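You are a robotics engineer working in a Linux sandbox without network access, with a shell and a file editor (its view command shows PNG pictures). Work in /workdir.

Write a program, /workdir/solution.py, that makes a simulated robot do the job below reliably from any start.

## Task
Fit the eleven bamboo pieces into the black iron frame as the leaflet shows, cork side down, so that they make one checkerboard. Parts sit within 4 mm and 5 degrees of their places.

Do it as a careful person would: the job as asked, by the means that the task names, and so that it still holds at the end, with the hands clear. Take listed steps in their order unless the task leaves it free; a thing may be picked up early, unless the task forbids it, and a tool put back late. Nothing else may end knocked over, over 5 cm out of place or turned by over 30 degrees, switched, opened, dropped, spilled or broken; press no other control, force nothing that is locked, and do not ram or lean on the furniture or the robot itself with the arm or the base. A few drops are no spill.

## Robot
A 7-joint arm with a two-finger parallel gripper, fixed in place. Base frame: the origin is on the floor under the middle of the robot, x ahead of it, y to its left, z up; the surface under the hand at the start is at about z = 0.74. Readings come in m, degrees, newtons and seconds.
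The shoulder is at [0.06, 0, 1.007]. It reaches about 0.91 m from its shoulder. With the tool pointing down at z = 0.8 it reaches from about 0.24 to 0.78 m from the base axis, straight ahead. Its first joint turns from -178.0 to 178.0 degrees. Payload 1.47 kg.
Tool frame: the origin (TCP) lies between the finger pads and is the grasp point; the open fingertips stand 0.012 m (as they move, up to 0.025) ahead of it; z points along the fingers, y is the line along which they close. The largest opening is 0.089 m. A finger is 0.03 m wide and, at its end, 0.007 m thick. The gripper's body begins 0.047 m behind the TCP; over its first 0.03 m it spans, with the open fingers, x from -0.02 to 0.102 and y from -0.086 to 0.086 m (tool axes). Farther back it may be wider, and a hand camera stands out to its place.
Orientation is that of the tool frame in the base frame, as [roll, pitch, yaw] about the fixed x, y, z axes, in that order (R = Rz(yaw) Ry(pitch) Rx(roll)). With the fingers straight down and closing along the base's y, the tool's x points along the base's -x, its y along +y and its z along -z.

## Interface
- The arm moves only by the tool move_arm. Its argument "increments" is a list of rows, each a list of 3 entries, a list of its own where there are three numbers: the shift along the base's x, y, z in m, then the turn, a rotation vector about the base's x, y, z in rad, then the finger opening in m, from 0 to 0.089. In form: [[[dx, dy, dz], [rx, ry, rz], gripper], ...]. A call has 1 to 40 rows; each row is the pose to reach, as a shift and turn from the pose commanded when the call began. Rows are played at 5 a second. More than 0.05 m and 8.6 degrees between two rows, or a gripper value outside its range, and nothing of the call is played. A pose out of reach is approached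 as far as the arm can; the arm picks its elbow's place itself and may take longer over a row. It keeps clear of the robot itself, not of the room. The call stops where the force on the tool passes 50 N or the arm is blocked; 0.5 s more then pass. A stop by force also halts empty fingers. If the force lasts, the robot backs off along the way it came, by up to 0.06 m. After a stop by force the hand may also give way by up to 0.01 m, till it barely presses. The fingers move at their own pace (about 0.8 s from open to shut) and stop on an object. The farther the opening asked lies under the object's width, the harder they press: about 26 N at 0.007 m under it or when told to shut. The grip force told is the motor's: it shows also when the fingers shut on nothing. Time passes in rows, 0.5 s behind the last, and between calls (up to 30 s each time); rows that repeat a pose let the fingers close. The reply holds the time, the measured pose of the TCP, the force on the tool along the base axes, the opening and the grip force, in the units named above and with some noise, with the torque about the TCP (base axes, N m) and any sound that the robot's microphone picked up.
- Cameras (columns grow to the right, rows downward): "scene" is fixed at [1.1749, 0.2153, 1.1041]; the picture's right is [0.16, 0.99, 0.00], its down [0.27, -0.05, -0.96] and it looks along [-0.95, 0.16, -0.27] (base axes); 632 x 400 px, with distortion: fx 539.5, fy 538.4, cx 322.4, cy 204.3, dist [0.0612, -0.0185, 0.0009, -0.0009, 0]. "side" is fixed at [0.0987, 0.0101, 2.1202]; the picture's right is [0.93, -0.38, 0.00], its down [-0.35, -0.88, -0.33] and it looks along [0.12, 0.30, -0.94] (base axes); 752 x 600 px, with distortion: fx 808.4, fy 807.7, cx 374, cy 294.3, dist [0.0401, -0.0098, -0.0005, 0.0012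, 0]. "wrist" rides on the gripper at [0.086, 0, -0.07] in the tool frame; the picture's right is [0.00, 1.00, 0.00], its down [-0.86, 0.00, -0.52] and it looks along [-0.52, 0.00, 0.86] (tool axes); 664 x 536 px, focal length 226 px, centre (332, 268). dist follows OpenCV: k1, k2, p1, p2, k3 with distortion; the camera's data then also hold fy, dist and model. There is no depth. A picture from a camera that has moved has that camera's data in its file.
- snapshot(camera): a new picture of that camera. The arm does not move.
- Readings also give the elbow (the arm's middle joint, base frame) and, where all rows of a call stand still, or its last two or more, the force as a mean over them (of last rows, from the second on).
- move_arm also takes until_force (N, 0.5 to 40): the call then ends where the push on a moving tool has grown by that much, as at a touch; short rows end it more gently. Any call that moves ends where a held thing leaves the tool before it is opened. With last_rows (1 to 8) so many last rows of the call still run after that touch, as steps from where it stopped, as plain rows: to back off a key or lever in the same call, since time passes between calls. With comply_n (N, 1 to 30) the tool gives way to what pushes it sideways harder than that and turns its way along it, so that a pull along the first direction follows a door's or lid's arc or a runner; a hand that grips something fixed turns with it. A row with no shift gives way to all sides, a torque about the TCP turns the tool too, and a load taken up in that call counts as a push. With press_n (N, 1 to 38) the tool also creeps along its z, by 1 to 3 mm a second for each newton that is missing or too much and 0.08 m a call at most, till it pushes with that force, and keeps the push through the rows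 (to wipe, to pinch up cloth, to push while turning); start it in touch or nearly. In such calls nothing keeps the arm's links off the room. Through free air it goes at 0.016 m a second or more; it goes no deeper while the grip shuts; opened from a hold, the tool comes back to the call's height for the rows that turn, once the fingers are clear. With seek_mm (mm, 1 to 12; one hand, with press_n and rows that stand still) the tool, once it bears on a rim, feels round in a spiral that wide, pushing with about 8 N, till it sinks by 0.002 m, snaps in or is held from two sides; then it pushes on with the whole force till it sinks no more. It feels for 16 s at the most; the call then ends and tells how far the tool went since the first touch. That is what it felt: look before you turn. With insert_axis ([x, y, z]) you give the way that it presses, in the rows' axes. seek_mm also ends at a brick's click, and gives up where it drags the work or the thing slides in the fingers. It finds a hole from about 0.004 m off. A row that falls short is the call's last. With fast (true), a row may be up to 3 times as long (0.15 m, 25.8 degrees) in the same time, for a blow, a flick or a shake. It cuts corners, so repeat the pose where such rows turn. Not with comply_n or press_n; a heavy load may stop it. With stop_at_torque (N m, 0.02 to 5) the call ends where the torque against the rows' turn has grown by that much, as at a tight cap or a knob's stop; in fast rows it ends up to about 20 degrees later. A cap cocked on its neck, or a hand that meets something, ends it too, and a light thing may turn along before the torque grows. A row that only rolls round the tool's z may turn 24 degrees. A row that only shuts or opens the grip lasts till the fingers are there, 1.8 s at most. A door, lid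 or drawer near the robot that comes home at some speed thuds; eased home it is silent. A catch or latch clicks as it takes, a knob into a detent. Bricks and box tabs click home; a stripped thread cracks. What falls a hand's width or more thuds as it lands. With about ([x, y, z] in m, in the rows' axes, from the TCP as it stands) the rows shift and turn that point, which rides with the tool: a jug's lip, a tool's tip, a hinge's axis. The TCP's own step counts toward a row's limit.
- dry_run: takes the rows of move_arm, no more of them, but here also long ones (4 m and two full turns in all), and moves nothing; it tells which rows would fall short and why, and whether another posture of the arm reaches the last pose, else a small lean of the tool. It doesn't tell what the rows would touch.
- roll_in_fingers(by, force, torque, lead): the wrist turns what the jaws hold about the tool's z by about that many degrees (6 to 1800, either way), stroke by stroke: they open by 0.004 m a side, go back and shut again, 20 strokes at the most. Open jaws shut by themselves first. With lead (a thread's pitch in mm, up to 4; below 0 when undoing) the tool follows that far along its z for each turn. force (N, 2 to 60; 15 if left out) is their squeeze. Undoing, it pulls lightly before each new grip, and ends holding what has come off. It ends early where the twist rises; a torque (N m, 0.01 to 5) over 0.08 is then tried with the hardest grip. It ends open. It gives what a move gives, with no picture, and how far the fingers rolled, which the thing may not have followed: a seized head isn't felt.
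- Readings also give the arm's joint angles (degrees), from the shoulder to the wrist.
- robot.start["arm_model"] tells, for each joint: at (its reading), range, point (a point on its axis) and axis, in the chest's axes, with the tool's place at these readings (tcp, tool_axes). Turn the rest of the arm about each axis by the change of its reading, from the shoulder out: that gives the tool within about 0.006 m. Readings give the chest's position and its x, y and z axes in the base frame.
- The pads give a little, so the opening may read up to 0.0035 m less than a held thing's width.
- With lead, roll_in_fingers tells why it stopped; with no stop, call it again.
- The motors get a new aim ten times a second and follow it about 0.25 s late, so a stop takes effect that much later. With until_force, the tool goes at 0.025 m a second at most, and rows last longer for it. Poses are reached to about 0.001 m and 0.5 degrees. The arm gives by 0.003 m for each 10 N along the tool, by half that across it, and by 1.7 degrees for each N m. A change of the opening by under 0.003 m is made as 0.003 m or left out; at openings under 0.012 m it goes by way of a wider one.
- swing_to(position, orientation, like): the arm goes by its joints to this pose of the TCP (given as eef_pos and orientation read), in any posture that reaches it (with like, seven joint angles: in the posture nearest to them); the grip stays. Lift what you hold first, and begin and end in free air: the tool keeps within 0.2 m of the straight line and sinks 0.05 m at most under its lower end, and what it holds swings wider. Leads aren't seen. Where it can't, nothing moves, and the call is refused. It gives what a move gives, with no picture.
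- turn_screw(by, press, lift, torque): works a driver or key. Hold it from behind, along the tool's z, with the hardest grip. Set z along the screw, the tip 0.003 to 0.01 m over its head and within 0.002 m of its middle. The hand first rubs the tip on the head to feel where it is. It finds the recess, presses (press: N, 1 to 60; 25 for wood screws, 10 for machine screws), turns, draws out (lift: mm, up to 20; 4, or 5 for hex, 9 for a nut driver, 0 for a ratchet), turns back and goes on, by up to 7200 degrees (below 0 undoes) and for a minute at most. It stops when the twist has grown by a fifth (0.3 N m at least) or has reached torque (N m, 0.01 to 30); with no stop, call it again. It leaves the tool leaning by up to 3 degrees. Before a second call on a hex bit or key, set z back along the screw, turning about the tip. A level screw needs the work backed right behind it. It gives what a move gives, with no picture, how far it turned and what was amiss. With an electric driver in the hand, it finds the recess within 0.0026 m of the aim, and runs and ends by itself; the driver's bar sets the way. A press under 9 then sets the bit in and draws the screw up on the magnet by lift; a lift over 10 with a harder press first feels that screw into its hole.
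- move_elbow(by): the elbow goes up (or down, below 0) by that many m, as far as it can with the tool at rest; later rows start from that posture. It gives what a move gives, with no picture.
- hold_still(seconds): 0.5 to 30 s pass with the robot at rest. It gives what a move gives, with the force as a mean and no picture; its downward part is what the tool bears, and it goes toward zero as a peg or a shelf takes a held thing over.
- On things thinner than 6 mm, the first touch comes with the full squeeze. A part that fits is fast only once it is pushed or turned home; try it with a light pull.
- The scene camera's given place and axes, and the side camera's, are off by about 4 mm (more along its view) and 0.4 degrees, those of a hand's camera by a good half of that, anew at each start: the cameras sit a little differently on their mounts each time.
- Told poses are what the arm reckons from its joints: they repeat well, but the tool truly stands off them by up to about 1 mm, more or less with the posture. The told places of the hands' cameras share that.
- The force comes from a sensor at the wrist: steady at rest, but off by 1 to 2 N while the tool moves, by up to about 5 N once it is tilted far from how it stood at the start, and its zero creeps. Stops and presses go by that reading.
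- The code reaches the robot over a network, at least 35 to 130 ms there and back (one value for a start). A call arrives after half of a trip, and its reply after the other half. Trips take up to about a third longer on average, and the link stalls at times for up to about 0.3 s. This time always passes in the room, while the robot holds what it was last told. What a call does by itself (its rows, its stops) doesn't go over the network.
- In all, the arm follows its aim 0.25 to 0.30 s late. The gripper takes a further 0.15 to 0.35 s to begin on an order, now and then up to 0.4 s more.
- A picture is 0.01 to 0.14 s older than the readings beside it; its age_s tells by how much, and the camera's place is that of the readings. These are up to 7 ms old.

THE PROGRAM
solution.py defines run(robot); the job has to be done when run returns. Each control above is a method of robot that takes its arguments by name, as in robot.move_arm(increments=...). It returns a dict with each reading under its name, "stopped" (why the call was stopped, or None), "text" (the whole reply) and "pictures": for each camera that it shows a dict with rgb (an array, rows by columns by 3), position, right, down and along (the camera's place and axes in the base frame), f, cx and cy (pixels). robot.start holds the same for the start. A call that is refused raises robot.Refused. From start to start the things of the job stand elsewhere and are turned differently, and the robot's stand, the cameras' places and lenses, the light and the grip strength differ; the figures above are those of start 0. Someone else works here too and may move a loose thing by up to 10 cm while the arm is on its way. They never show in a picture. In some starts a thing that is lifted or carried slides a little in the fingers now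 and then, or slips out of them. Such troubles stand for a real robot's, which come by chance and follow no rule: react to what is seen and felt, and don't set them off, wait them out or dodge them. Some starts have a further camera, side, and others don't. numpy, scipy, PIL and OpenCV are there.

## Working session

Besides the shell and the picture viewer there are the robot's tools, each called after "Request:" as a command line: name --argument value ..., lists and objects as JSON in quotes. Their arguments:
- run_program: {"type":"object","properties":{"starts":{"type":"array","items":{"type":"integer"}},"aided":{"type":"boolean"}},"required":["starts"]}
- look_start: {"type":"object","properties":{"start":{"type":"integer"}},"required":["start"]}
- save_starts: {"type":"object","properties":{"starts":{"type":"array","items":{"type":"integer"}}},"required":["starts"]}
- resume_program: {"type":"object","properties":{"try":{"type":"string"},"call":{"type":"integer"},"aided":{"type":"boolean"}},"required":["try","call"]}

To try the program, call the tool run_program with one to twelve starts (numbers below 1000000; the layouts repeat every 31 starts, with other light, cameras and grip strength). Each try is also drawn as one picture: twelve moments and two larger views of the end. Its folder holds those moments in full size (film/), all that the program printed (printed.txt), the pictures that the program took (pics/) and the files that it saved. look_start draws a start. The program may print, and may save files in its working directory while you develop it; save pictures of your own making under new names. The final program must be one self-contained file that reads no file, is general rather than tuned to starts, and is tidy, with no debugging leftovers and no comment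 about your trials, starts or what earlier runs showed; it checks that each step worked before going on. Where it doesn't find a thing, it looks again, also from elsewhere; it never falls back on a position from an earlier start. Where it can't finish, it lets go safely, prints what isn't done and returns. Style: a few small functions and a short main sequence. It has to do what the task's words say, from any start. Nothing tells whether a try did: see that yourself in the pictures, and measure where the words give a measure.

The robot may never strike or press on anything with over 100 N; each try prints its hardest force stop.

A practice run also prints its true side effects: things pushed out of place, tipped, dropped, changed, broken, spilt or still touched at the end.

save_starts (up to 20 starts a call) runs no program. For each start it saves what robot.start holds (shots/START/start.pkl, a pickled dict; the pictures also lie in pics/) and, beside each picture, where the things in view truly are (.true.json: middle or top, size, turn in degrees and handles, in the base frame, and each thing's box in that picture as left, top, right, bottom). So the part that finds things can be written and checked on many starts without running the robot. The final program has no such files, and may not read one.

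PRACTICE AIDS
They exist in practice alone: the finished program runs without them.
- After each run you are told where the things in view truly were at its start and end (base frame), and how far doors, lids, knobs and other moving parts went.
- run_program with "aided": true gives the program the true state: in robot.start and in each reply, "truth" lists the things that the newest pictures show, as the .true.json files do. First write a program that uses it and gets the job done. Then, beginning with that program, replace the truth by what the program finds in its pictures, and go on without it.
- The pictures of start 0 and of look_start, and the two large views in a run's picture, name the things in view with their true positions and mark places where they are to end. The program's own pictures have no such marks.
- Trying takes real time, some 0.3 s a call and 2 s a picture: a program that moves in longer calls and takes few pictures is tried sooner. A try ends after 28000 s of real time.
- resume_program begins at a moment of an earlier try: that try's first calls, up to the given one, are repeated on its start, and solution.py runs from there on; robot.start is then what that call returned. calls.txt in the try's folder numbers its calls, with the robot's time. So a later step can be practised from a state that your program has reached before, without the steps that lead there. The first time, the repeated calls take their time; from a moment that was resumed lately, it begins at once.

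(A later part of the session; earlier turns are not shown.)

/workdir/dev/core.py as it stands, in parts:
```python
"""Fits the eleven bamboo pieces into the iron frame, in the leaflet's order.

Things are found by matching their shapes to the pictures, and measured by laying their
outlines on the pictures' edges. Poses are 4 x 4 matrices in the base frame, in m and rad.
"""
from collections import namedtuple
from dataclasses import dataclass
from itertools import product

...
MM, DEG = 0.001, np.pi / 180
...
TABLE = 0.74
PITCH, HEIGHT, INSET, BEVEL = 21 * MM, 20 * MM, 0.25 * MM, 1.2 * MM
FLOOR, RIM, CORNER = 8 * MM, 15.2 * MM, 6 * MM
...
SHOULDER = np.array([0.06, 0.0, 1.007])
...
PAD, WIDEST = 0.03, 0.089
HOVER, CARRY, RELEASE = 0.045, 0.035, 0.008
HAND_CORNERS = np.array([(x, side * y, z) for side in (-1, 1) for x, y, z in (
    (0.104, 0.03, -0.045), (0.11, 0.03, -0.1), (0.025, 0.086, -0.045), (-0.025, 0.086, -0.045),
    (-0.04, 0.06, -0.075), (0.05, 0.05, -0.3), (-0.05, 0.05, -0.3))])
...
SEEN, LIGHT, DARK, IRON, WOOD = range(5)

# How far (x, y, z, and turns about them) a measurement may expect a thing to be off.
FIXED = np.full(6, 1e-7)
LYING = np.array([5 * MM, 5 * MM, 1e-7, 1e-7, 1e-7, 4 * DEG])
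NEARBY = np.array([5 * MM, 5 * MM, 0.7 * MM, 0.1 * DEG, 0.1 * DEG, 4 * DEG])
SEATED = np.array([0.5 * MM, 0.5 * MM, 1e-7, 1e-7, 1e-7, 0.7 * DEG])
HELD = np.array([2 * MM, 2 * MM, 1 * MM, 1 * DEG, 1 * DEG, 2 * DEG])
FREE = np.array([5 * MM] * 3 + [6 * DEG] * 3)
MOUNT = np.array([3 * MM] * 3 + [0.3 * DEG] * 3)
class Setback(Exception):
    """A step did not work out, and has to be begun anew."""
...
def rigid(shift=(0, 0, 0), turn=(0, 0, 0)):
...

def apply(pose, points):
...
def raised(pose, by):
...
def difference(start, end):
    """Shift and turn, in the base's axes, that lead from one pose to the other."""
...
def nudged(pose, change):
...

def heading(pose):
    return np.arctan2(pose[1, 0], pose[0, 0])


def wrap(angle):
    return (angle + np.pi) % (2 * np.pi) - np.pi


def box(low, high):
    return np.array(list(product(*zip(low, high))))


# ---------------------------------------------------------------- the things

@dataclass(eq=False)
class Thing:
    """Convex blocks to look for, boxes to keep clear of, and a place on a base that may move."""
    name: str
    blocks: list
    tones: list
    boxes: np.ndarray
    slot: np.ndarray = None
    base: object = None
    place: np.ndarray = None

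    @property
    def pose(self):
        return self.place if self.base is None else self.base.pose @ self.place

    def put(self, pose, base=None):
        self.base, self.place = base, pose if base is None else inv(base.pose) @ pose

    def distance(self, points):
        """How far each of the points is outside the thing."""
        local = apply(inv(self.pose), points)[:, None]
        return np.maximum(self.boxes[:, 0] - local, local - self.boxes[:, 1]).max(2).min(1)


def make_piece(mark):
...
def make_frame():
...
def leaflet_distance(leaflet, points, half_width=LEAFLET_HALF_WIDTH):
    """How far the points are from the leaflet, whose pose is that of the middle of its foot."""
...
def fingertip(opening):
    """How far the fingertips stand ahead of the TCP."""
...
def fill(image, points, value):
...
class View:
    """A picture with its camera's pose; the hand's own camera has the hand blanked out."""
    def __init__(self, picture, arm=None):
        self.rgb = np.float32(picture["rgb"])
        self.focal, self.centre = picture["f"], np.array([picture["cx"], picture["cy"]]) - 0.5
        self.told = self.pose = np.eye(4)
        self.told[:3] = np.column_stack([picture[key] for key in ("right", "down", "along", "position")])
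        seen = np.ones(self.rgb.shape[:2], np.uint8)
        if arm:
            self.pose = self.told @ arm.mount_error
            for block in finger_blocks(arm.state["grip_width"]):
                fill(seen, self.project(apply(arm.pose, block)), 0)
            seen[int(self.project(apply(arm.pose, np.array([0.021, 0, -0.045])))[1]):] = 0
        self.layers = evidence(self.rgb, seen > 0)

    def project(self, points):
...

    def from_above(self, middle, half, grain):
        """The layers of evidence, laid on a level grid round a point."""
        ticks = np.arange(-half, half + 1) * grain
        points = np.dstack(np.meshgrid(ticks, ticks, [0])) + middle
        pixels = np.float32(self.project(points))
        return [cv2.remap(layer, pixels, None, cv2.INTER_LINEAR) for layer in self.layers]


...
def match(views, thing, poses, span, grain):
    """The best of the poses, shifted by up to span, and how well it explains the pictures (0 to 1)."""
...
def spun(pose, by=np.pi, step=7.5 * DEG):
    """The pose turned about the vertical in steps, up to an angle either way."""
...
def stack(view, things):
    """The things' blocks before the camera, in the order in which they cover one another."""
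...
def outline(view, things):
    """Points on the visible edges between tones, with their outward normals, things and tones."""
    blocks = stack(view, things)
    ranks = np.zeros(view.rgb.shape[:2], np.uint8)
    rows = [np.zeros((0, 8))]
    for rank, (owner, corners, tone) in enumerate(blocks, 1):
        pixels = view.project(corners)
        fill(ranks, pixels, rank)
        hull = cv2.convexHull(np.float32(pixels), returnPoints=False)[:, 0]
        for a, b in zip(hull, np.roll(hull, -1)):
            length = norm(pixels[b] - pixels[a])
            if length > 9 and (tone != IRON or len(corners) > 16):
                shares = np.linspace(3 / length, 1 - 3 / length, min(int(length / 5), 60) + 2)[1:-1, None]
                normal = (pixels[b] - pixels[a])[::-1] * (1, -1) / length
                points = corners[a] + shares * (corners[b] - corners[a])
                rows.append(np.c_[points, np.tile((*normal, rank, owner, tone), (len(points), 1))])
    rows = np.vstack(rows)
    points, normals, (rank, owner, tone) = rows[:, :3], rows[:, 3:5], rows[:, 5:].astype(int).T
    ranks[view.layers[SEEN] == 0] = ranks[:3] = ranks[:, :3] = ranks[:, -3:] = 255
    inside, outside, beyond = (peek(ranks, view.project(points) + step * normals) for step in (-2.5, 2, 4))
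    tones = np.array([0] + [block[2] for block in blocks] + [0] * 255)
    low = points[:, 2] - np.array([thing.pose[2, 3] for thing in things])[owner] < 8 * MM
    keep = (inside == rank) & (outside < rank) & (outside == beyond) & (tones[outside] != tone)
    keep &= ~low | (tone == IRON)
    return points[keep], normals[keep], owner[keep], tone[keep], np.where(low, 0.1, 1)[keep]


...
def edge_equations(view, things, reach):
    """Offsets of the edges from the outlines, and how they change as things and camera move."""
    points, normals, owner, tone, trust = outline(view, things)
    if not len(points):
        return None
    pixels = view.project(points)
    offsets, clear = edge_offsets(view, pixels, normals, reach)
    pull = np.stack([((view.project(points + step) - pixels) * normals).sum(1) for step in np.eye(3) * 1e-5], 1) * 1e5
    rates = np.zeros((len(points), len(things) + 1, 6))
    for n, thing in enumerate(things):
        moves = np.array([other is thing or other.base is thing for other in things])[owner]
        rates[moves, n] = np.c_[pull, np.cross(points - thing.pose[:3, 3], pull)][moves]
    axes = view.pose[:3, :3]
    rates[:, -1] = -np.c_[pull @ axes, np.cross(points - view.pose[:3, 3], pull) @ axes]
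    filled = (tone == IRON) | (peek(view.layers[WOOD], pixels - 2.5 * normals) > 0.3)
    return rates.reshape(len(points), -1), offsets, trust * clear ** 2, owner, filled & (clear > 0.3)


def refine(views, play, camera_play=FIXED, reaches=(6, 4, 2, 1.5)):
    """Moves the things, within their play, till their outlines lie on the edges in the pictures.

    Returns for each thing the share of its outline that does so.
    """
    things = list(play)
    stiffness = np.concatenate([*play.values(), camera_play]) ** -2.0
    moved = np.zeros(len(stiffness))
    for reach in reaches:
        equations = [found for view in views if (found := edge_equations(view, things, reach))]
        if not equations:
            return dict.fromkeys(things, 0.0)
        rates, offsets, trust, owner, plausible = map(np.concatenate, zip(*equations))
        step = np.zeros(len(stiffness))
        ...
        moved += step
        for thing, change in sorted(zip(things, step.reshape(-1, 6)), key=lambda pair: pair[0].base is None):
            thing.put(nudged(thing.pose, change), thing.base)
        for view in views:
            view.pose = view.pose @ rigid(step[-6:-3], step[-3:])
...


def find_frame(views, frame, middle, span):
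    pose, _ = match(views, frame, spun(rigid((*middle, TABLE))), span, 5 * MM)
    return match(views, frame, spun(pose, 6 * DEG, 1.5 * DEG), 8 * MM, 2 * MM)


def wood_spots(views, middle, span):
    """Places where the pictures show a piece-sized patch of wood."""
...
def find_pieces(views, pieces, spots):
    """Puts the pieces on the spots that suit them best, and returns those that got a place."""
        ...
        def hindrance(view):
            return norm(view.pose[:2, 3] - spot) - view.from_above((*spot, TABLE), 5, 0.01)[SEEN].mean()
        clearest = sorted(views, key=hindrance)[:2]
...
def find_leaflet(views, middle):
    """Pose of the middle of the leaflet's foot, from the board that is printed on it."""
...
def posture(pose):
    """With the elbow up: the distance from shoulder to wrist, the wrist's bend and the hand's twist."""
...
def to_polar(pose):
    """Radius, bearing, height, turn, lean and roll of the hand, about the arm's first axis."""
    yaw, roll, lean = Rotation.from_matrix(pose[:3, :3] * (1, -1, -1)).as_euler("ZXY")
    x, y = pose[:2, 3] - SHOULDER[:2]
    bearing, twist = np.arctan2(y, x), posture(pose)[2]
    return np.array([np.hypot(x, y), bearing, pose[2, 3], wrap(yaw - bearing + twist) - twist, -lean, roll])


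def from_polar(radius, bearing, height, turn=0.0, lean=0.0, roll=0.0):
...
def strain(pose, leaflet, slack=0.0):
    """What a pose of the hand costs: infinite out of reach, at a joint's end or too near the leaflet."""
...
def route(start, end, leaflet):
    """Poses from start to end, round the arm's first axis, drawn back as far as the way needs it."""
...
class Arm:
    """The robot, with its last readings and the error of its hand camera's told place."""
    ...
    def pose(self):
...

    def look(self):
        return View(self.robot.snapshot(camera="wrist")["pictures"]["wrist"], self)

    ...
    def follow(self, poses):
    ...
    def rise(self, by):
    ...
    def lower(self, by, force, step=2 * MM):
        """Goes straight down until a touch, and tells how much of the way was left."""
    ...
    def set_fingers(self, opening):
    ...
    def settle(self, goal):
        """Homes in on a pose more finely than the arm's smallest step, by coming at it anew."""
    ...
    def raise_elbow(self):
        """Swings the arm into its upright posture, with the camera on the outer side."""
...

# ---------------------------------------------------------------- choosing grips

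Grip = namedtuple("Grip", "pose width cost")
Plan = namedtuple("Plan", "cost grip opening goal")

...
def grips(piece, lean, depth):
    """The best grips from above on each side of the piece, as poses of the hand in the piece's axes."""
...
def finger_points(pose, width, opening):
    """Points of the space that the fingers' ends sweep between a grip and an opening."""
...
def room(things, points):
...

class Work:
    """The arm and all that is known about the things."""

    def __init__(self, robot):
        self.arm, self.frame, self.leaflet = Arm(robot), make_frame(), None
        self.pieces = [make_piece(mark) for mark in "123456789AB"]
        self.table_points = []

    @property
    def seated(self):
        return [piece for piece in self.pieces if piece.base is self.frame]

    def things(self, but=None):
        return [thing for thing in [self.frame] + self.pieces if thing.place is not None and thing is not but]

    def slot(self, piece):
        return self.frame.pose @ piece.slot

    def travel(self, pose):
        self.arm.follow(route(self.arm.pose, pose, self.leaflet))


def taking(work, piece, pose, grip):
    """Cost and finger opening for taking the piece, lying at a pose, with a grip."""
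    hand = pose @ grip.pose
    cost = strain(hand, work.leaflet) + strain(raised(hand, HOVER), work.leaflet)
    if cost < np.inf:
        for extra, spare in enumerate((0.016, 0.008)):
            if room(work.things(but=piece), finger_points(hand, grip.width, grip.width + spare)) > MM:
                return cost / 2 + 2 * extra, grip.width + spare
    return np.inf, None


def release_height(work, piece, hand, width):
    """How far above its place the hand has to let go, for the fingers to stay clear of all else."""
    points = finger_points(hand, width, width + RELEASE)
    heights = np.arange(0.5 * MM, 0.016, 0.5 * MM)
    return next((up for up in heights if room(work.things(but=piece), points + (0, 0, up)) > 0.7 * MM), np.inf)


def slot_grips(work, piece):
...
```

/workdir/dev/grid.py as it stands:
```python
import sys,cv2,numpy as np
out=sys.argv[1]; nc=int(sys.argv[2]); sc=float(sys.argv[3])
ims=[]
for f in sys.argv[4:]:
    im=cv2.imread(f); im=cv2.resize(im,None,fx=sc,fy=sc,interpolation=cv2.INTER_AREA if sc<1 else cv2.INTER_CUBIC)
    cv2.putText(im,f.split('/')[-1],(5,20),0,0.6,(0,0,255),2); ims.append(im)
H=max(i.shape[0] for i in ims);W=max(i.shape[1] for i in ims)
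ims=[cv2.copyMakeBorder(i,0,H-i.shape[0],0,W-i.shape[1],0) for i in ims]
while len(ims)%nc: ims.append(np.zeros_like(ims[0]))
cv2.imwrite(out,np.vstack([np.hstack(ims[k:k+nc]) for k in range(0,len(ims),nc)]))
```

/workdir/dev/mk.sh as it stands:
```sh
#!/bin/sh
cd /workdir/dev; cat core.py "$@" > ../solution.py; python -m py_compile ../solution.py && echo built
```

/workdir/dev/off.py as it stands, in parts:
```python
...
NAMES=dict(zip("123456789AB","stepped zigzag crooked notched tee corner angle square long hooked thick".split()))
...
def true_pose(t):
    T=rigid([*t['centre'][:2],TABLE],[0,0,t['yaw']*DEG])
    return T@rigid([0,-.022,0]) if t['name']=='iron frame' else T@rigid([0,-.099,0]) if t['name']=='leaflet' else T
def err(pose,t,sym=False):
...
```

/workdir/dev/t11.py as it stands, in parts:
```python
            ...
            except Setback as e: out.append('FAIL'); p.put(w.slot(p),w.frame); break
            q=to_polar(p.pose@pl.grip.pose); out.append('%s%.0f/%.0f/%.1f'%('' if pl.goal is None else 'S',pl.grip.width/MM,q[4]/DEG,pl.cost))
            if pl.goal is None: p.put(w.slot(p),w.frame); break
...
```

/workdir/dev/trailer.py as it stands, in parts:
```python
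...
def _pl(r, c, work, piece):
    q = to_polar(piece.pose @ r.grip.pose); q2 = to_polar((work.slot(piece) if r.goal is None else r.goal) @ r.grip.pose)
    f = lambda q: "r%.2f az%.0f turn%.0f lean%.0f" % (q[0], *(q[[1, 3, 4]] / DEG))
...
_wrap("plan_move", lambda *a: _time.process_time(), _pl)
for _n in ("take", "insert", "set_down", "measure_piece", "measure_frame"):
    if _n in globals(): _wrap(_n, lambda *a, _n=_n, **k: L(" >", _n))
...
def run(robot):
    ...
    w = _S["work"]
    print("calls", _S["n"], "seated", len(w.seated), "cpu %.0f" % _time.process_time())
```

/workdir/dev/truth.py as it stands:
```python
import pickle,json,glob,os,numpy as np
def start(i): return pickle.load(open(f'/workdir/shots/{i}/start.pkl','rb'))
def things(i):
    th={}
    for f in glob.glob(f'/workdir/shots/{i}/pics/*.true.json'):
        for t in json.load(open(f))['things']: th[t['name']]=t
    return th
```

```bash
cd /workdir/dev; cat > t13.py <<'E'
from off import *
import truth
rel=[]
for i in range(31):
    s=truth.start(i); th=truth.things(i)
    f=true_pose(th['iron frame']); L=find_leaflet([View(p) for n,p in s['pictures'].items() if n!='wrist'],f[:2,3])
    far=sorted((round(norm(np.array(t['centre'][:2])-SHOULDER[:2]),2) for n,t in th.items() if 'bamboo' in n))[-3:]
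    print(i,'r%.2f'%norm(f[:2,3]-SHOULDER[:2]),None if L is None else (round(difference(L,f)[5]/DEG),np.round(apply(inv(L),f[:3,3])[:2],2).tolist()),[float(x) for x in far],end=' | ' if i%2==0 else '\n')
print()
for i,k in ((12,6),(20,10)):
    s=truth.start(i); th=truth.things(i); w=Work(types.SimpleNamespace(start=s))
    w.frame.put(true_pose(th['iron frame']))
    for p,n in zip(w.pieces,NAMES): p.put(true_pose(th[NAMES[n]+' bamboo piece']))
    w.leaflet=find_leaflet([View(p) for n,p in s['pictures'].items() if n!='wrist'],w.frame.pose[:2,3])
    p=w.pieces[k]; print(i,'piece in leaflet axes',np.round(apply(inv(w.leaflet),p.pose[:3,3]),3))
    for lean in (35,45,55,62,70):
        for g in grips(p,lean*DEG,.014):
            h=p.pose@g.pose; st,b,tw=posture(h); st2=posture(raised(h,HOVER))[0]
            if st<.68: print('     lean',lean,'w%.0f'%(g.width/MM),'stretch %.3f %.3f bend %.0f twist %.0f'%(st,st2,b/DEG,tw/DEG),'leaf %.3f'%leaflet_distance(w.leaflet,apply(h,HAND_CORNERS)).min(),'low %.3f'%(apply(h,HAND_CORNERS)[:,2].min()-TABLE),'room %.3f'%room(w.things(but=p),finger_points(h,g.width,g.width+.008)))
E
python t13.py
```

```text
0 r0.55 (-1, [-0.02, -0.14]) [0.65, 0.67, 0.67] | 1 r0.48 (-6, [-0.01, -0.15]) [0.55, 0.62, 0.64]
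2 r0.58 (-1, [0.01, -0.14]) [0.68, 0.73, 0.76] | 3 r0.63 (-3, [0.01, -0.14]) [0.73, 0.74, 0.81]
4 r0.62 (0, [-0.0, -0.16]) [0.67, 0.72, 0.78] | 5 r0.58 (86, [0.02, -0.13]) [0.6, 0.64, 0.71]
6 r0.65 (0, [-0.01, -0.13]) [0.69, 0.71, 0.72] | 7 r0.64 (1, [0.01, -0.14]) [0.71, 0.73, 0.77]
8 r0.60 (-2, [-0.03, -0.14]) [0.69, 0.72, 0.78] | 9 r0.68 (4, [0.01, -0.13]) [0.74, 0.79, 0.85]
10 r0.50 (3, [-0.03, -0.18]) [0.65, 0.67, 0.68] | 11 r0.61 (0, [-0.01, -0.14]) [0.6, 0.66, 0.77]
12 r0.60 (1, [0.02, -0.14]) [0.7, 0.77, 0.87] | 13 r0.51 (4, [0.03, -0.17]) [0.63, 0.66, 0.76]
14 r0.56 (2, [-0.02, -0.16]) [0.65, 0.67, 0.8] | 15 r0.70 (85, [0.07, -0.13]) [0.73, 0.79, 0.86]
16 r0.53 (-6, [-0.02, -0.17]) [0.6, 0.65, 0.66] | 17 r0.65 (-2, [-0.02, -0.14]) [0.7, 0.73, 0.81]
18 r0.59 (-6, [-0.01, -0.15]) [0.68, 0.68, 0.76] | 19 r0.58 (-1, [0.02, -0.16]) [0.58, 0.64, 0.78]
20 r0.64 (-3, [0.09, -0.14]) [0.73, 0.79, 0.82] | 21 r0.63 (-1, [0.01, -0.16]) [0.69, 0.74, 0.81]
22 r0.57 (2, [0.03, -0.16]) [0.58, 0.71, 0.72] | 23 r0.64 (2, [-0.01, -0.14]) [0.72, 0.75, 0.83]
24 r0.63 (0, [-0.01, -0.14]) [0.74, 0.77, 0.82] | 25 r0.65 (0, [-0.0, -0.15]) [0.68, 0.73, 0.78]
26 r0.61 (-4, [0.01, -0.15]) [0.67, 0.73, 0.85] | 27 r0.65 (0, [-0.01, -0.14]) [0.68, 0.76, 0.78]
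28 r0.59 (0, [-0.0, -0.16]) [0.68, 0.76, 0.77] | 29 r0.58 (1, [-0.0, -0.15]) [0.68, 0.73, 0.78]
30 r0.61 (-1, [-0.0, -0.14]) [0.68, 0.72, 0.76] | 
12 piece in leaflet axes [ 0.275 -0.009  0.   ]
     lean 35 w62 stretch 0.659 0.656 bend 42 twist 42 leaf -0.012 low 0.054 room 0.057
     lean 35 w62 stretch 0.649 0.645 bend 41 twist 43 leaf -0.008 low 0.054 room 0.055
     lean 35 w63 stretch 0.670 0.666 bend 42 twist 41 leaf -0.016 low 0.054 room 0.062
     lean 45 w21 stretch 0.670 0.665 bend 34 twist 55 leaf -0.021 low 0.048 room 0.099
     lean 45 w62 stretch 0.640 0.634 bend 26 twist 67 leaf -0.015 low 0.045 room 0.057
     lean 45 w62 stretch 0.650 0.645 bend 33 twist 54 leaf -0.019 low 0.045 room 0.063
     lean 45 w62 stretch 0.629 0.624 bend 24 twist 75 leaf -0.011 low 0.045 room 0.055
     lean 55 w21 stretch 0.660 0.653 bend 27 twist 74 leaf -0.021 low 0.038 room 0.102
     lean 55 w62 stretch 0.629 0.621 bend 23 twist 105 leaf -0.020 low 0.035 room 0.056
     lean 55 w21 stretch 0.670 0.663 bend 27 twist 73 leaf -0.013 low 0.038 room 0.105
     lean 55 w62 stretch 0.619 0.611 bend 23 twist 113 leaf -0.016 low 0.035 room 0.056
     lean 55 w62 stretch 0.640 0.632 bend 23 twist 94 leaf -0.023 low 0.035 room 0.066
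     lean 62 w21 stretch 0.657 0.648 bend 25 twist 91 leaf -0.020 low 0.030 room 0.104
     lean 62 w62 stretch 0.628 0.619 bend 26 twist 124 leaf -0.024 low 0.028 room 0.060
     lean 62 w21 stretch 0.668 0.659 bend 25 twist 91 leaf -0.019 low 0.030 room 0.106
     lean 62 w62 stretch 0.618 0.609 bend 27 twist 131 leaf -0.020 low 0.028 room 0.056
     lean 62 w21 stretch 0.678 0.669 bend 25 twist 90 leaf -0.019 low 0.030 room 0.117
     lean 70 w21 stretch 0.655 0.645 bend 27 twist 111 leaf -0.022 low 0.017 room 0.105
     lean 70 w62 stretch 0.630 0.620 bend 31 twist 138 leaf -0.030 low 0.015 room 0.064
     lean 70 w21 stretch 0.665 0.655 bend 26 twist 111 leaf -0.026 low 0.017 room 0.107
     lean 70 w62 stretch 0.620 0.609 bend 33 twist 142 leaf -0.026 low 0.015 room 0.056
     lean 70 w21 stretch 0.675 0.665 bend 26 twist 111 leaf -0.020 low 0.017 room 0.118
     lean 70 w62 stretch 0.609 0.599 bend 35 twist 146 leaf -0.022 low 0.015 room 0.055
20 piece in leaflet axes [-0.259 -0.03   0.   ]
     lean 35 w62 stretch 0.652 0.650 bend 50 twist -61 leaf 0.004 low 0.054 room 0.107
     lean 35 w62 stretch 0.661 0.658 bend 50 twist -60 leaf -0.001 low 0.054 room 0.112
     lean 35 w42 stretch 0.640 0.637 bend 44 twist -70 leaf 0.006 low 0.057 room 0.093
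     lean 35 w42 stretch 0.668 0.666 bend 58 twist 73 leaf 0.050 low 0.057 room 0.099
     lean 35 w42 stretch 0.674 0.672 bend 58 twist 72 leaf 0.044 low 0.057 room 0.097
     lean 35 w42 stretch 0.661 0.660 bend 59 twist 74 leaf 0.055 low 0.057 room 0.100
     lean 35 w20 stretch 0.659 0.657 bend 60 twist 76 leaf 0.075 low 0.058 room 0.103
     lean 45 w62 stretch 0.638 0.633 bend 39 twist -84 leaf -0.000 low 0.045 room 0.109
     lean 45 w42 stretch 0.625 0.621 bend 38 twist -91 leaf 0.004 low 0.048 room 0.096
     lean 45 w62 stretch 0.629 0.625 bend 37 twist -89 leaf 0.005 low 0.045 room 0.104
     lean 45 w62 stretch 0.646 0.641 bend 41 twist -77 leaf -0.005 low 0.045 room 0.114
     lean 45 w42 stretch 0.655 0.652 bend 55 twist 83 leaf 0.058 low 0.048 room 0.099
     lean 45 w42 stretch 0.661 0.658 bend 55 twist 82 leaf 0.052 low 0.048 room 0.097
     lean 45 w41 stretch 0.649 0.646 bend 56 twist 84 leaf 0.063 low 0.048 room 0.100
     lean 45 w41 stretch 0.668 0.664 bend 54 twist 82 leaf 0.047 low 0.048 room 0.095
     lean 45 w20 stretch 0.648 0.645 bend 56 twist 87 leaf 0.083 low 0.048 room 0.106
     lean 55 w62 stretch 0.627 0.620 bend 37 twist -107 leaf -0.004 low 0.035 room 0.110
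     lean 55 w42 stretch 0.616 0.609 bend 39 twist -112 leaf -0.000 low 0.037 room 0.099
     lean 55 w62 stretch 0.635 0.628 bend 37 twist -102 leaf -0.009 low 0.035 room 0.115
     lean 55 w62 stretch 0.619 0.612 bend 38 twist -111 leaf 0.001 low 0.035 room 0.104
     lean 55 w42 stretch 0.647 0.642 bend 53 twist 97 leaf 0.071 low 0.037 room 0.099
     lean 55 w42 stretch 0.653 0.647 bend 54 twist 93 leaf 0.061 low 0.037 room 0.097
     lean 55 w41 stretch 0.642 0.636 bend 52 twist 103 leaf 0.080 low 0.037 room 0.100
     lean 55 w42 stretch 0.659 0.653 bend 53 twist 92 leaf 0.056 low 0.037 room 0.095
     lean 55 w20 stretch 0.642 0.636 bend 54 twist 103 leaf 0.092 low 0.038 room 0.109
     lean 62 w62 stretch 0.623 0.614 bend 40 twist -120 leaf -0.007 low 0.028 room 0.110
     lean 62 w42 stretch 0.612 0.604 bend 42 twist -124 leaf -0.004 low 0.029 room 0.101
     lean 62 w62 stretch 0.631 0.622 bend 40 twist -116 leaf -0.012 low 0.028 room 0.115
     lean 62 w62 stretch 0.615 0.606 bend 41 twist -124 leaf -0.003 low 0.028 room 0.105
     lean 62 w42 stretch 0.646 0.639 bend 54 twist 107 leaf 0.080 low 0.029 room 0.099
     lean 62 w42 stretch 0.652 0.644 bend 54 twist 100 leaf 0.071 low 0.029 room 0.097
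     lean 62 w41 stretch 0.641 0.633 bend 54 twist 111 leaf 0.089 low 0.029 room 0.100
     lean 62 w20 stretch 0.640 0.633 bend 55 twist 112 leaf 0.103 low 0.030 room 0.111
     lean 62 w42 stretch 0.657 0.650 bend 54 twist 100 leaf 0.062 low 0.029 room 0.095
     lean 70 w62 stretch 0.621 0.611 bend 46 twist -131 leaf -0.011 low 0.015 room 0.110
     lean 70 w62 stretch 0.629 0.619 bend 45 twist -128 leaf -0.016 low 0.015 room 0.115
     lean 70 w42 stretch 0.611 0.601 bend 48 twist -133 leaf -0.008 low 0.016 room 0.102
     lean 70 w62 stretch 0.613 0.603 bend 47 twist -133 leaf -0.007 low 0.015 room 0.105
     lean 70 w62 stretch 0.637 0.627 bend 43 twist -123 leaf -0.012 low 0.015 room 0.120
     lean 70 w42 stretch 0.647 0.638 bend 57 twist 114 leaf 0.091 low 0.016 room 0.099
     lean 70 w42 stretch 0.641 0.632 bend 58 twist 118 leaf 0.101 low 0.016 room 0.100
     lean 70 w42 stretch 0.652 0.643 bend 57 twist 109 leaf 0.082 low 0.016 room 0.097
     lean 70 w42 stretch 0.658 0.649 bend 56 twist 108 leaf 0.073 low 0.016 room 0.095
     lean 70 w20 stretch 0.641 0.632 bend 59 twist 119 leaf 0.115 low 0.017 room 0.112
     lean 70 w41 stretch 0.664 0.655 bend 55 twist 108 leaf 0.063 low 0.016 room 0.094
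```

```bash
cd /workdir/dev; ls ../shots/{9,12,15,20,23,26}/pics/*.png | xargs -n1 basename | sort | uniq -c; python grid.py g.png 3 0.66 ../shots/{9,12,15,20,23,26}/pics/000_scene.png
```

```text
      6 000_scene.png
      6 000_side.png
      6 000_wrist.png
```

View /workdir/dev/g.png

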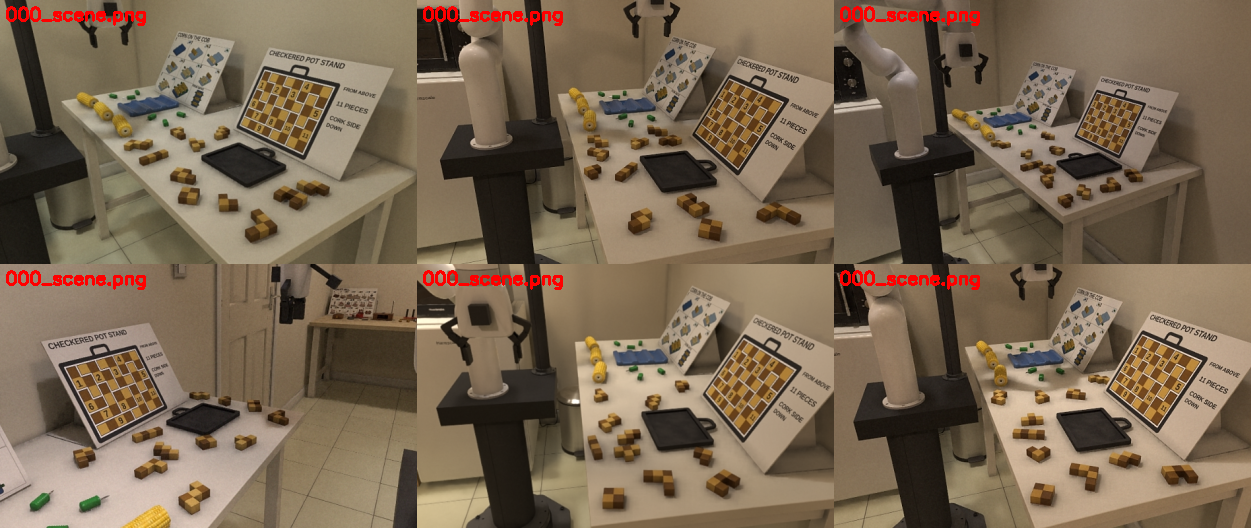

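```bash
cd /workdir/dev; cp core.py core_v1.py; cat > ed1.py <<'E'
s=open('core.py').read()
def rep(a,b,n=1):
    global s
    assert s.count(a)==n,(s.count(a),a); s=s.replace(a,b)
rep('''HELD = np.array([2 * MM, 2 * MM, 1 * MM, 1 * DEG, 1 * DEG, 2 * DEG])
''','')
rep("# How far (x, y, z, and turns about them) a measurement may expect a thing to be off.","# How far (along its own x, y, z, and about them) a measurement may expect a thing to be off.")
rep('''        seen = np.ones(self.rgb.shape[:2], np.uint8)
''','''        seen = np.ones(self.rgb.shape[:2], np.uint8)
''')
rep('''    def from_above(self, middle, half, grain):
''','''    def without(self, things):
        """A copy of the view in which the things are blanked out."""
        bare, mask = copy(self), np.ones_like(self.layers[SEEN])
        for _, corners, _ in stack(self, things):
            fill(mask, self.project(corners), 0)
        bare.layers = [layer * cv2.erode(mask, None) for layer in self.layers]
        return bare

    def shows(self, point):
        return self.from_above(point, 3, 0.01)[SEEN].mean()

    def from_above(self, middle, half, grain):
''')
rep("from collections import namedtuple\n","from collections import namedtuple\nfrom copy import copy\n")
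rep("view.from_above((*spot, TABLE), 5, 0.01)[SEEN].mean()","view.shows((*spot, TABLE))")
rep('''    tones = np.array([0] + [block[2] for block in blocks] + [0] * 255)
''','''    owners, tones = np.array([(-1, 0)] + [block[::2] for block in blocks] + [(-1, 0)] * 255).T
''')
rep('''    return points[keep], normals[keep], owner[keep], tone[keep], np.where(low, 0.1, 1)[keep]
''','''    seam = np.isin(tones[outside], (LIGHT, DARK))
    trust = np.select([owners[outside] == owner, low | seam, tone == IRON], [1.5, 0.08, 1], 0.4)
    return points[keep], normals[keep], owner[keep], tone[keep], trust[keep]
''')
rep('''    for n, thing in enumerate(things):
        moves = np.array([other is thing or other.base is thing for other in things])[owner]
        rates[moves, n] = np.c_[pull, np.cross(points - thing.pose[:3, 3], pull)][moves]
    axes = view.pose[:3, :3]
    rates[:, -1] = -np.c_[pull @ axes, np.cross(points - view.pose[:3, 3], pull) @ axes]
''','''    for n, mover in enumerate(things + [view]):
        sense = np.array([-1 if mover is view else mover in (thing, thing.base) for thing in things])[owner, None]
        axes, origin = mover.pose[:3, :3], mover.pose[:3, 3]
        rates[:, n] = sense * np.c_[pull @ axes, np.cross(points - origin, pull) @ axes]
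''')
rep('''        for thing, change in sorted(zip(things, step.reshape(-1, 6)), key=lambda pair: pair[0].base is None):
            thing.put(nudged(thing.pose, change), thing.base)
''','''        for thing, change in zip(things, step.reshape(-1, 6)):
            thing.place = thing.place @ rigid(change[:3], change[3:])
''')
rep('''def find_frame(views, frame, middle, span):
    pose, _ = match(views, frame, spun(rigid((*middle, TABLE))), span, 5 * MM)
    return match(views, frame, spun(pose, 6 * DEG, 1.5 * DEG), 8 * MM, 2 * MM)
''','''def find_frame(views, frame, near, span, turn):
    pose, _ = match(views, frame, spun(near, turn), span, 5 * MM)
    return match(views, frame, spun(pose, 6 * DEG, 1.5 * DEG), 8 * MM, 2 * MM)
''')
rep('''def heading(pose):
    return np.arctan2(pose[1, 0], pose[0, 0])
''','''def heading(pose):
    return np.arctan2(pose[1, 0], pose[0, 0])


def on_table(pose):
    return rigid((*pose[:2, 3], TABLE), (0, 0, heading(pose)))


def close(pose, other, distance, angle):
    change = difference(pose, other)
    return norm(change[:3]) < distance and norm(change[3:]) < angle


def bearing_of(point):
    """The direction in which a point lies from the arm's first axis."""
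    return np.arctan2(point[1] - SHOULDER[1], point[0] - SHOULDER[0])
''')
rep('''    x, y = pose[:2, 3] - SHOULDER[:2]
    bearing, twist = np.arctan2(y, x), posture(pose)[2]
    return np.array([np.hypot(x, y), bearing,''','''    radius, bearing, twist = norm(pose[:2, 3] - SHOULDER[:2]), bearing_of(pose[:, 3]), posture(pose)[2]
    return np.array([radius, bearing,''')
s=s[:s.index('# ---------------------------------------------------------------- choosing grips')]+open('tail.txt').read()
open('core.py','w').write(s)
E
python - <<'E'
s=open('/workdir/dev/core_v1.py').read()
a=s.index('# ---------------------------------------------------------------- choosing grips'); b=s.index('class Work:')
head=s[a:b].replace('''Plan = namedtuple("Plan", "cost grip opening goal")''','''Plan = namedtuple("Plan", "cost grip approach opening goal", defaults=[None] * 4)''')
open('/workdir/dev/tail.txt','w').write(head+'''class Work:
    """The arm and all that is known about the things."""

    def __init__(self, robot):
        self.arm, self.frame, self.leaflet = Arm(robot), make_frame(), None
        self.pieces = [make_piece(mark) for mark in "123456789AB"]
        self.table_points, self.misses = [], []

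    def pieces_on(self, base):
        return [piece for piece in self.pieces if piece.place is not None and piece.base is base]

    def things(self, but=None):
        return [thing for thing in [self.frame] + self.pieces if thing.place is not None and thing is not but]

    def slot(self, piece):
        return self.frame.pose @ piece.slot

    def travel(self, pose):
        self.arm.follow(route(self.arm.pose, pose, self.leaflet))

    def cost(self, hand):
        """What it costs to come down to a pose of the hand, more where that has gone wrong before."""
        misses = sum(close(hand, miss, 0.015, 20 * DEG) for miss in self.misses)
        return (strain(hand, self.leaflet) + strain(raised(hand, HOVER), self.leaflet)) / 2 + 2 * misses


def taking(work, piece, pose, grip, skew=0.0):
    """The plan for a grip on the piece lying at a pose; a skewed hand turns the piece as it shuts."""
    tip = apply(grip.pose, np.array([0, 0, fingertip(grip.width)]))
    approach = rigid(tip, (0, 0, skew)) @ rigid(-tip) @ grip.pose
    cost = grip.cost + work.cost(pose @ approach)
    if cost < np.inf:
        for extra, spare in enumerate((0.016, 0.008)):
            opening = min(grip.width + spare + 0.06 * abs(skew), WIDEST)
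            if room(work.things(but=piece), finger_points(pose @ approach, grip.width, opening)) > MM:
                if not skew or room([piece], finger_points(piece.pose @ approach, opening, opening)) > 3 * MM:
                    return Plan(cost + 2 * extra + 6 * abs(skew), grip, approach, opening)
    return Plan(np.inf)


def cheapest(plans):
    return min(plans, key=lambda plan: plan.cost, default=Plan(np.inf))


def release_height(work, piece, hand, width, margin):
    """How far above its place the hand has to let go, for the fingers to stay clear of all else."""
    points, others = finger_points(hand, width, width + RELEASE), work.things(but=piece)
    if room(others, points) > margin:
        return 0.0
    return next((up for up in np.arange(1, 16) * MM if room(others, points + (0, 0, up)) > margin), np.inf)


def slot_grips(work, piece):
    """Grips with which the piece can be set into its slot, with the cost of that added."""
    usable = []
    for lean, depth in product(np.array([0, 8, 16, 24, 32, -8, -16]) * DEG, (7 * MM, 10 * MM)):
        for grip in grips(piece, lean, depth):
            hand = work.slot(piece) @ grip.pose
            cost = work.cost(hand)
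            if cost < np.inf and (drop := release_height(work, piece, hand, grip.width, 2 * MM)) < 0.0115:
                usable.append(grip._replace(cost=grip.cost + cost + (2 * drop - depth) / 0.008))
    return sorted(usable, key=lambda grip: grip.cost)


def free_places(work, piece):
    """Level poses on bare table within easy reach, in groups of one spot each, the nearest first."""
    known = np.float32(work.table_points)
    hull, others = cv2.convexHull(known), work.things(but=piece)
    spots = []
    for spot in product(*(np.arange(low, high, 0.02) for low, high in zip(known.min(0), known.max(0)))):
        space = room(others, np.array([(*spot, TABLE)]))
        if cv2.pointPolygonTest(hull, spot, True) > 0.02 and space > 0.04 and 0.42 < norm(spot - SHOULDER[:2]) < 0.67:
            spots.append((norm(spot - piece.pose[:2, 3]) - 5 * min(space, 0.075), spot))
    for _, spot in sorted(spots)[:40]:
        poses = spun(rigid((*spot, TABLE), (0, 0, heading(piece.pose))), step=20 * DEG)[1:]
        yield [pose for pose in poses if room(others, apply(pose, np.vstack(piece.blocks))) > 0.012]


def plan_move(work, piece):
    """A grip that takes the piece to its slot or, failing that, to a place from where one does."""
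    final = slot_grips(work, piece)
    direct = cheapest(taking(work, piece, piece.pose, grip) for grip in final)
    if direct.cost < 6:
        return direct
    first = [taking(work, piece, piece.pose, grip, skew) for lean in np.array([0, 15, 25, 35, 45, 55]) * DEG
             for grip in grips(piece, lean, 0.014) for skew in np.array([0, 12, -12, 24, -24]) * DEG]
    first = sorted((plan for plan in first if plan.cost < np.inf), key=lambda plan: plan.cost)[:6]
    for poses in free_places(work, piece):
        detours = []
        for pose in poses:
            then = cheapest(taking(work, piece, pose, grip) for grip in final[:12]).cost
            detours += [plan._replace(cost=plan.cost + taking(work, piece, pose, plan.grip).cost + then, goal=pose)
                        for plan in first if then < direct.cost - 2]
        if (detour := cheapest(detours)).cost < np.inf:
            return detour
        if direct.cost < np.inf:
            break
    if direct.cost == np.inf:
        raise Setback(f"no grip reaches {piece.name} and its slot")
    return direct


# ---------------------------------------------------------------- looking

def look_from(work, radius, bearing, height, turn=0, lean=0):
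    work.arm.opening = WIDEST
    work.travel(from_polar(radius, bearing, height, turn * DEG, lean * DEG))
    return work.arm.look()


def backdrop(work):
    return dict.fromkeys(work.things(), FIXED)


def spot_frame(work):
    """Brings the hand camera over the frame, from where the first pictures show it, and finds it."""
    arm, frame = work.arm, work.frame
    views = [View(picture, arm if name == "wrist" else None) for name, picture in arm.robot.start["pictures"].items()]
    pose, share = match(views, frame, spun(on_table(arm.pose), np.pi / 2), 0.65, 8 * MM)
    arm.raise_elbow()
    own, guess = bearing_of(arm.pose[:, 3]), bearing_of(pose[:, 3])
    first = [guess] if share > 0.45 and abs(guess - own) < 70 * DEG else []
    for bearing in first + [own + aside * DEG for aside in (0, -35, 35, -70, 70)]:
        view = look_from(work, 0.5, bearing, 1.02, lean=25)
        pose, share = find_frame([view], frame, on_table(view.pose), 0.35, np.pi)
        frame.put(pose)
        if share > 0.6 and refine([copy(view)], {frame: LYING}, MOUNT)[frame] > 0.6:
            return view
    frame.lose()
    raise Setback("the frame is not to be seen")


def take_stock(work, views, middle, span):
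    """Forgets loose pieces that have gone from their places, and looks for all that are missing."""
    loose = [piece for piece in work.pieces_on(None) if max(view.shows(piece.pose[:3, 3]) for view in views) > 0.95]
    shares = refine(views, backdrop(work) | dict.fromkeys(loose, LYING))
    for piece in loose:
        if shares[piece] < 0.4:
            piece.lose()
    bare = [view.without(work.things()) for view in views]
    missing = [piece for piece in work.pieces if piece.place is None]
    found = find_pieces(bare, missing, wood_spots(bare, middle, span) if missing else [])
    refine(views, backdrop(work) | dict.fromkeys(found, LYING))


def survey(work):
    """Finds frame, leaflet and pieces, and with them the true place of the hand's camera."""
    arm, frame = work.arm, work.frame
    views = [spot_frame(work)]
    middle = frame.pose[:2, 3]
    for radius, aside, turn, lean in ((0.56, -28, 0, 25), (0.5, -17, 90, 0), (0.5, 17, -90, 0), (0.56, 28, 0, 25)):
        views.append(look_from(work, radius, bearing_of(middle) + aside * DEG, 1.02, turn, lean))
    work.leaflet = find_leaflet(views, middle)
    find_pieces(views, work.pieces, wood_spots(views, middle, 0.55))
    refine(views, dict.fromkeys(work.things(), LYING), MOUNT, (6, 5, 4, 3, 2, 1.5))
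    arm.mount_error = inv(views[0].told) @ views[0].pose
    take_stock(work, views, middle, 0.55)
    work.table_points = [thing.pose[:2, 3] for thing in work.things()]


def search(work, piece):
    """Looks for a piece round the place where it was last, and then over the whole table."""
    last, middle = piece.last_seen, work.frame.pose[:2, 3]
    places = [] if last is None else [(norm(last[:2, 3] - SHOULDER[:2]), bearing_of(last[:, 3]))]
    places += [(0.55, bearing_of(middle) + aside * DEG) for aside in (0, -30, 30)]
    for radius, bearing in places:
        radius = np.clip(radius - 0.06, 0.35, 0.58)
        views = [look_from(work, radius, bearing + 0.04 / radius * side, 0.95, 40 * side, 10) for side in (-1, 1)]
        take_stock(work, views, views[0].pose[:2, 3], 0.35)
        if piece.place is not None:
            return
    raise Setback(f"{piece.name} is not to be seen")


def measure_piece(work, piece):
    """Measures a lying piece from close by, and tells whether it is still about where it was."""
    view, before = work.arm.look(), piece.pose
    bare = view.without(work.things(but=piece))
    pose, share = match([bare], piece, spun(on_table(before), 16 * DEG, 4 * DEG), 0.02, 1.5 * MM)
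    piece.put(pose)
    if share < 0.55 or refine([view], backdrop(work) | {piece: NEARBY})[piece] < 0.5:
        piece.lose()
        raise Setback(f"{piece.name} is not where it was")
    return close(before, piece.pose, 6 * MM, 5 * DEG)


def measure_frame(work, plays):
    """Measures the frame, the pieces in it and further pieces, all in the same picture."""
    frame, view = work.frame, work.arm.look()
    bare = view.without(work.pieces_on(None) + work.pieces_on(work.arm))
    pose, _ = find_frame([bare], frame, on_table(frame.pose), 0.12, 45 * DEG)
    frame.put(on_table(frame.pose) if close(frame.pose, pose, 5 * MM, 4 * DEG) else pose)
    shares = refine([view], backdrop(work) | dict.fromkeys(work.pieces_on(frame), SEATED) | {frame: NEARBY} | plays)
    if shares[frame] < 0.5:
        raise Setback("the frame is not where it was")
    return shares


# ---------------------------------------------------------------- the job

def take(work, piece, plan):
    arm, width = work.arm, plan.grip.width
    hand = piece.pose @ plan.approach
    work.misses.append(hand)
    arm.follow([raised(hand, 0.025), raised(hand, 0.018)])
    if arm.lower(arm.pose[2, 3] - hand[2, 3], force=5) > 1.5 * MM:
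        raise Setback(f"the fingers met something at {piece.name}")
    if abs(arm.set_fingers(width - 0.009) - width + MM) > 3 * MM:
        raise Setback(f"the fingers did not close on {piece.name}")
    x, _, z = apply(inv(arm.pose), hand[:3, 3])
    piece.base, piece.place = arm, rigid((x, 0, z)) @ inv(plan.grip.pose)
    work.misses.pop()
    arm.rise(max(TABLE + FLOOR + CARRY - piece.pose[2, 3], 0.02))


def let_go(work, piece):
    arm = work.arm
    arm.set_fingers(arm.state["grip_width"] + RELEASE)
    piece.put(piece.pose)
    arm.rise(0.035)


def set_down(work, piece, goal):
    work.travel(raised(goal, FLOOR + CARRY) @ inv(piece.place))
    work.arm.lower(piece.pose[2, 3] - TABLE + MM, force=3)
    let_go(work, piece)


def held_play(piece):
    """Between the pads a piece can slide, and turn about the line along which they close."""
    closing = abs(piece.place[1, :3])
    return np.r_[3 * MM - 2 * MM * closing, 0.2 * DEG + 3 * DEG * closing]


def hover_over_slot(work, piece):
    """Brings the held piece over its slot, and returns the pose of the hand that seats it."""
    for _ in range(4):
        hand = work.slot(piece) @ inv(piece.place)
        if strain(hand, work.leaflet, slack=0.3) == np.inf:
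            break
        work.travel(raised(hand, CARRY))
        if measure_frame(work, {piece: held_play(piece)})[piece] < 0.5:
            raise Setback(f"{piece.name} has slid in the fingers")
        if close(hand, work.slot(piece) @ inv(piece.place), 4 * MM, 4 * DEG):
            return work.slot(piece) @ inv(piece.place)
    raise Setback(f"this grip does not bring {piece.name} to its slot")


def insert(work, piece):
    arm = work.arm
    for _ in range(3):
        hand = hover_over_slot(work, piece)
        arm.settle(raised(hand, HEIGHT + 4 * MM))
        height = release_height(work, piece, hand, arm.state["grip_width"], 0)
        if height + arm.lower(arm.pose[2, 3] - hand[2, 3] - height, force=10, step=MM) < 0.012:
            let_go(work, piece)
            piece.put(work.slot(piece), work.frame)
            if measure_frame(work, {piece: SETTLING})[piece] < 0.5:
                piece.lose()
                raise Setback(f"{piece.name} does not sit in its slot")
            return
        arm.rise(0.015)
    work.misses.append(hand)
    raise Setback(f"{piece.name} did not go in")


def move_piece(work, piece):
    plan = plan_move(work, piece)
    work.arm.opening = plan.opening
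    work.travel(raised(piece.pose @ plan.approach, HOVER))
    if measure_piece(work, piece):
        take(work, piece, plan)
        if plan.goal is None:
            insert(work, piece)
        else:
            set_down(work, piece, plan.goal)


def recover(work):
    """After a setback: frees the hand, setting down what it still holds, and lifts it clear."""
    arm = work.arm
    for piece in work.pieces_on(arm):
        if arm.holding:
            arm.rise(max(TABLE + FLOOR + CARRY - piece.pose[2, 3], 0))
            places = (pose for poses in free_places(work, piece) for pose in
                      sorted(poses, key=lambda pose: abs(difference(piece.pose, pose)[5])))
            set_down(work, piece, next(pose for pose in places if work.cost(pose @ inv(piece.place)) < 2))
        else:
            piece.lose()
    arm.set_fingers(arm.state["grip_width"] + RELEASE)
    arm.rise(max(TABLE + 0.1 - arm.pose[2, 3], 0))


def next_step(work):
    """Does the next thing that is to be done, and tells whether the board is complete."""
    waiting = [piece for piece in work.pieces if piece.base is not work.frame]
    if work.frame.place is None:
        survey(work)
    elif not waiting:
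        return True
    elif waiting[0].place is None:
        search(work, waiting[0])
    else:
        move_piece(work, waiting[0])
    return False


def run(robot):
    work, setbacks = Work(robot), []
    while len(setbacks) < 8:
        try:
            if setbacks and setbacks[-1] is not None:
                setbacks[-1] = None
                recover(work)
            if next_step(work):
                break
        except (Setback, robot.Refused) as setback:
            setbacks.append(setback)
            print(setback)
    work.arm.rise(0.1)
''')
E
cat >> ed1.py <<'E'
s=open('core.py').read()
rep('''    place: np.ndarray = None

''','''    place: np.ndarray = None
    last_seen: np.ndarray = None

''')
rep('''    def distance(self, points):''','''    def lose(self):
        self.last_seen, self.base, self.place = self.pose, None, None

    def distance(self, points):''')
rep('''FREE = ''','''SETTLING = np.array([2 * MM] * 3 + [2 * DEG] * 3)
FREE = ''')
rep('''    def look(self):''','''    @property
    def holding(self):
        return self.state["grip_force"] > 8 and self.state["grip_width"] > self.opening + 4 * MM

    def look(self):''')
open('core.py','w').write(s)
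E
python ed1.py && python - <<'E'
s=open('/workdir/dev/trailer.py').read()
s=s.replace('q = to_polar(piece.pose @ r.grip.pose)','q = to_polar(piece.pose @ r.approach)').replace('len(w.seated)','len(w.pieces_on(w.frame))')
s=s.replace('for _n in ("take",','for _n in ("search", "recover", "take",')
open('/workdir/dev/trailer.py','w').write(s)
s=open('/workdir/dev/t11.py').read()
s=s.replace("q=to_polar(p.pose@pl.grip.pose); out.append('%s%.0f/%.0f/%.1f'%('' if pl.goal is None else 'S',pl.grip.width/MM,q[4]/DEG,pl.cost))","q=to_polar(p.pose@pl.approach); out.append('%s%.0f/%.0f/%.1f%s'%('' if pl.goal is None else 'S',pl.grip.width/MM,q[4]/DEG,pl.cost,('v%.0f'%(release_height(w,p,w.slot(p)@pl.grip.pose,pl.grip.width,0)/MM)).replace('v0','') if pl.goal is None else 'k%.0f'%(difference(pl.grip.pose,pl.approach)[5]/DEG)))")
open('/workdir/dev/t11.py','w').write(s)
E
(python t11.py 0 12 15 & python t11.py 20 9 26; wait)
```

```text
20 L 11s 20/16/2.5 42/-0/0.6 21/-0/0.4 42/-0/0.4 20/-8/1.6 42/8/2.0 20/-0/2.5v7 42/-0/2.1v7 21/8/3.2v8 20/-0/2.4v7 S42/35/11.1k24 42/-0/2.1v7
9 L 9s S42/55/10.3k12 42/-0/-0.6 20/-0/0.8 21/-8/1.1 42/32/4.0 20/8/2.6 42/8/2.0 62/-16/3.1 42/0/2.1v7 20/-0/1.7v7 20/-0/2.4v7 42/-0/2.3v7
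26 L 13s 42/8/-0.0 20/-8/4.5 21/-0/0.7 S42/35/12.8k-12 42/-0/0.4 20/-8/1.8 42/-8/2.0 20/-0/2.5v7 42/0/2.1v7 20/-0/1.7v7 20/-0/2.4v7 42/0/2.1v7
0 L 12s 42/-0/-0.3 20/-0/0.7 20/-0/0.5 42/-0/0.4 20/-8/1.6 42/-16/1.9 20/-0/2.5v7 42/-0/2.2v7 21/0/1.9v7 20/-0/2.4v7 20/8/4.6v8
12 L 14s 42/-0/-0.6 42/-0/0.6 21/-0/0.6 42/-0/0.4 20/-8/1.6 42/-16/1.9 S62/35/17.3k24 20/-0/2.5v7 42/16/4.5v8 20/0/1.7v7 20/-0/2.5v7 42/-0/2.1v7
15 L 11s 42/8/0.8 42/-0/0.6 21/-8/1.2 S62/55/11.8k0 42/-8/1.2 20/-16/2.8 42/8/2.0 S20/25/9.3k0 20/-0/2.5v7 42/8/2.9v8 21/-0/2.2v7 62/8/4.2v8 62/24/6.1v8
```

```bash
cd /workdir/dev; ./mk.sh trailer.py; cat > summ.py <<'E'
"""summ.py RUNPREFIX...: one line per run + setbacks"""
import sys,glob,re
for pre in sys.argv[1:]:
  for d in sorted(glob.glob(f'/workdir/runs/{pre}*')):
    t=open(d+'/log.txt').read().split('\n'); out=[]; last=''; n=''
    for l in t:
        m=re.match(r'  #(\d+)',l)
        if m: n=m[1]
        if l.startswith('survey'): out.append(re.sub(r' leaflet \[.*?\]','',l[7:]))
        if l.startswith('! ') and l.split('setback:')[1]!=last: last=l.split('setback:')[1]; out.append('#%s%s'%(n,last))
        elif l.startswith('== plan'):
            last=''
            if 'STAGE' in l: out.append('#%s stage %s'%(n,l.split()[3]))
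        elif m and 'J[' in l and l.split(']')[-1].strip(): out.append('#%s STOP(%s)'%(n,l.split(']')[-1].strip()[:38]))
        elif 'REFUSED' in l or 'Error' in l: out.append(l[:150])
    print(d.split('/')[-1],'|',' | '.join(out))
E
```

```text
built
```

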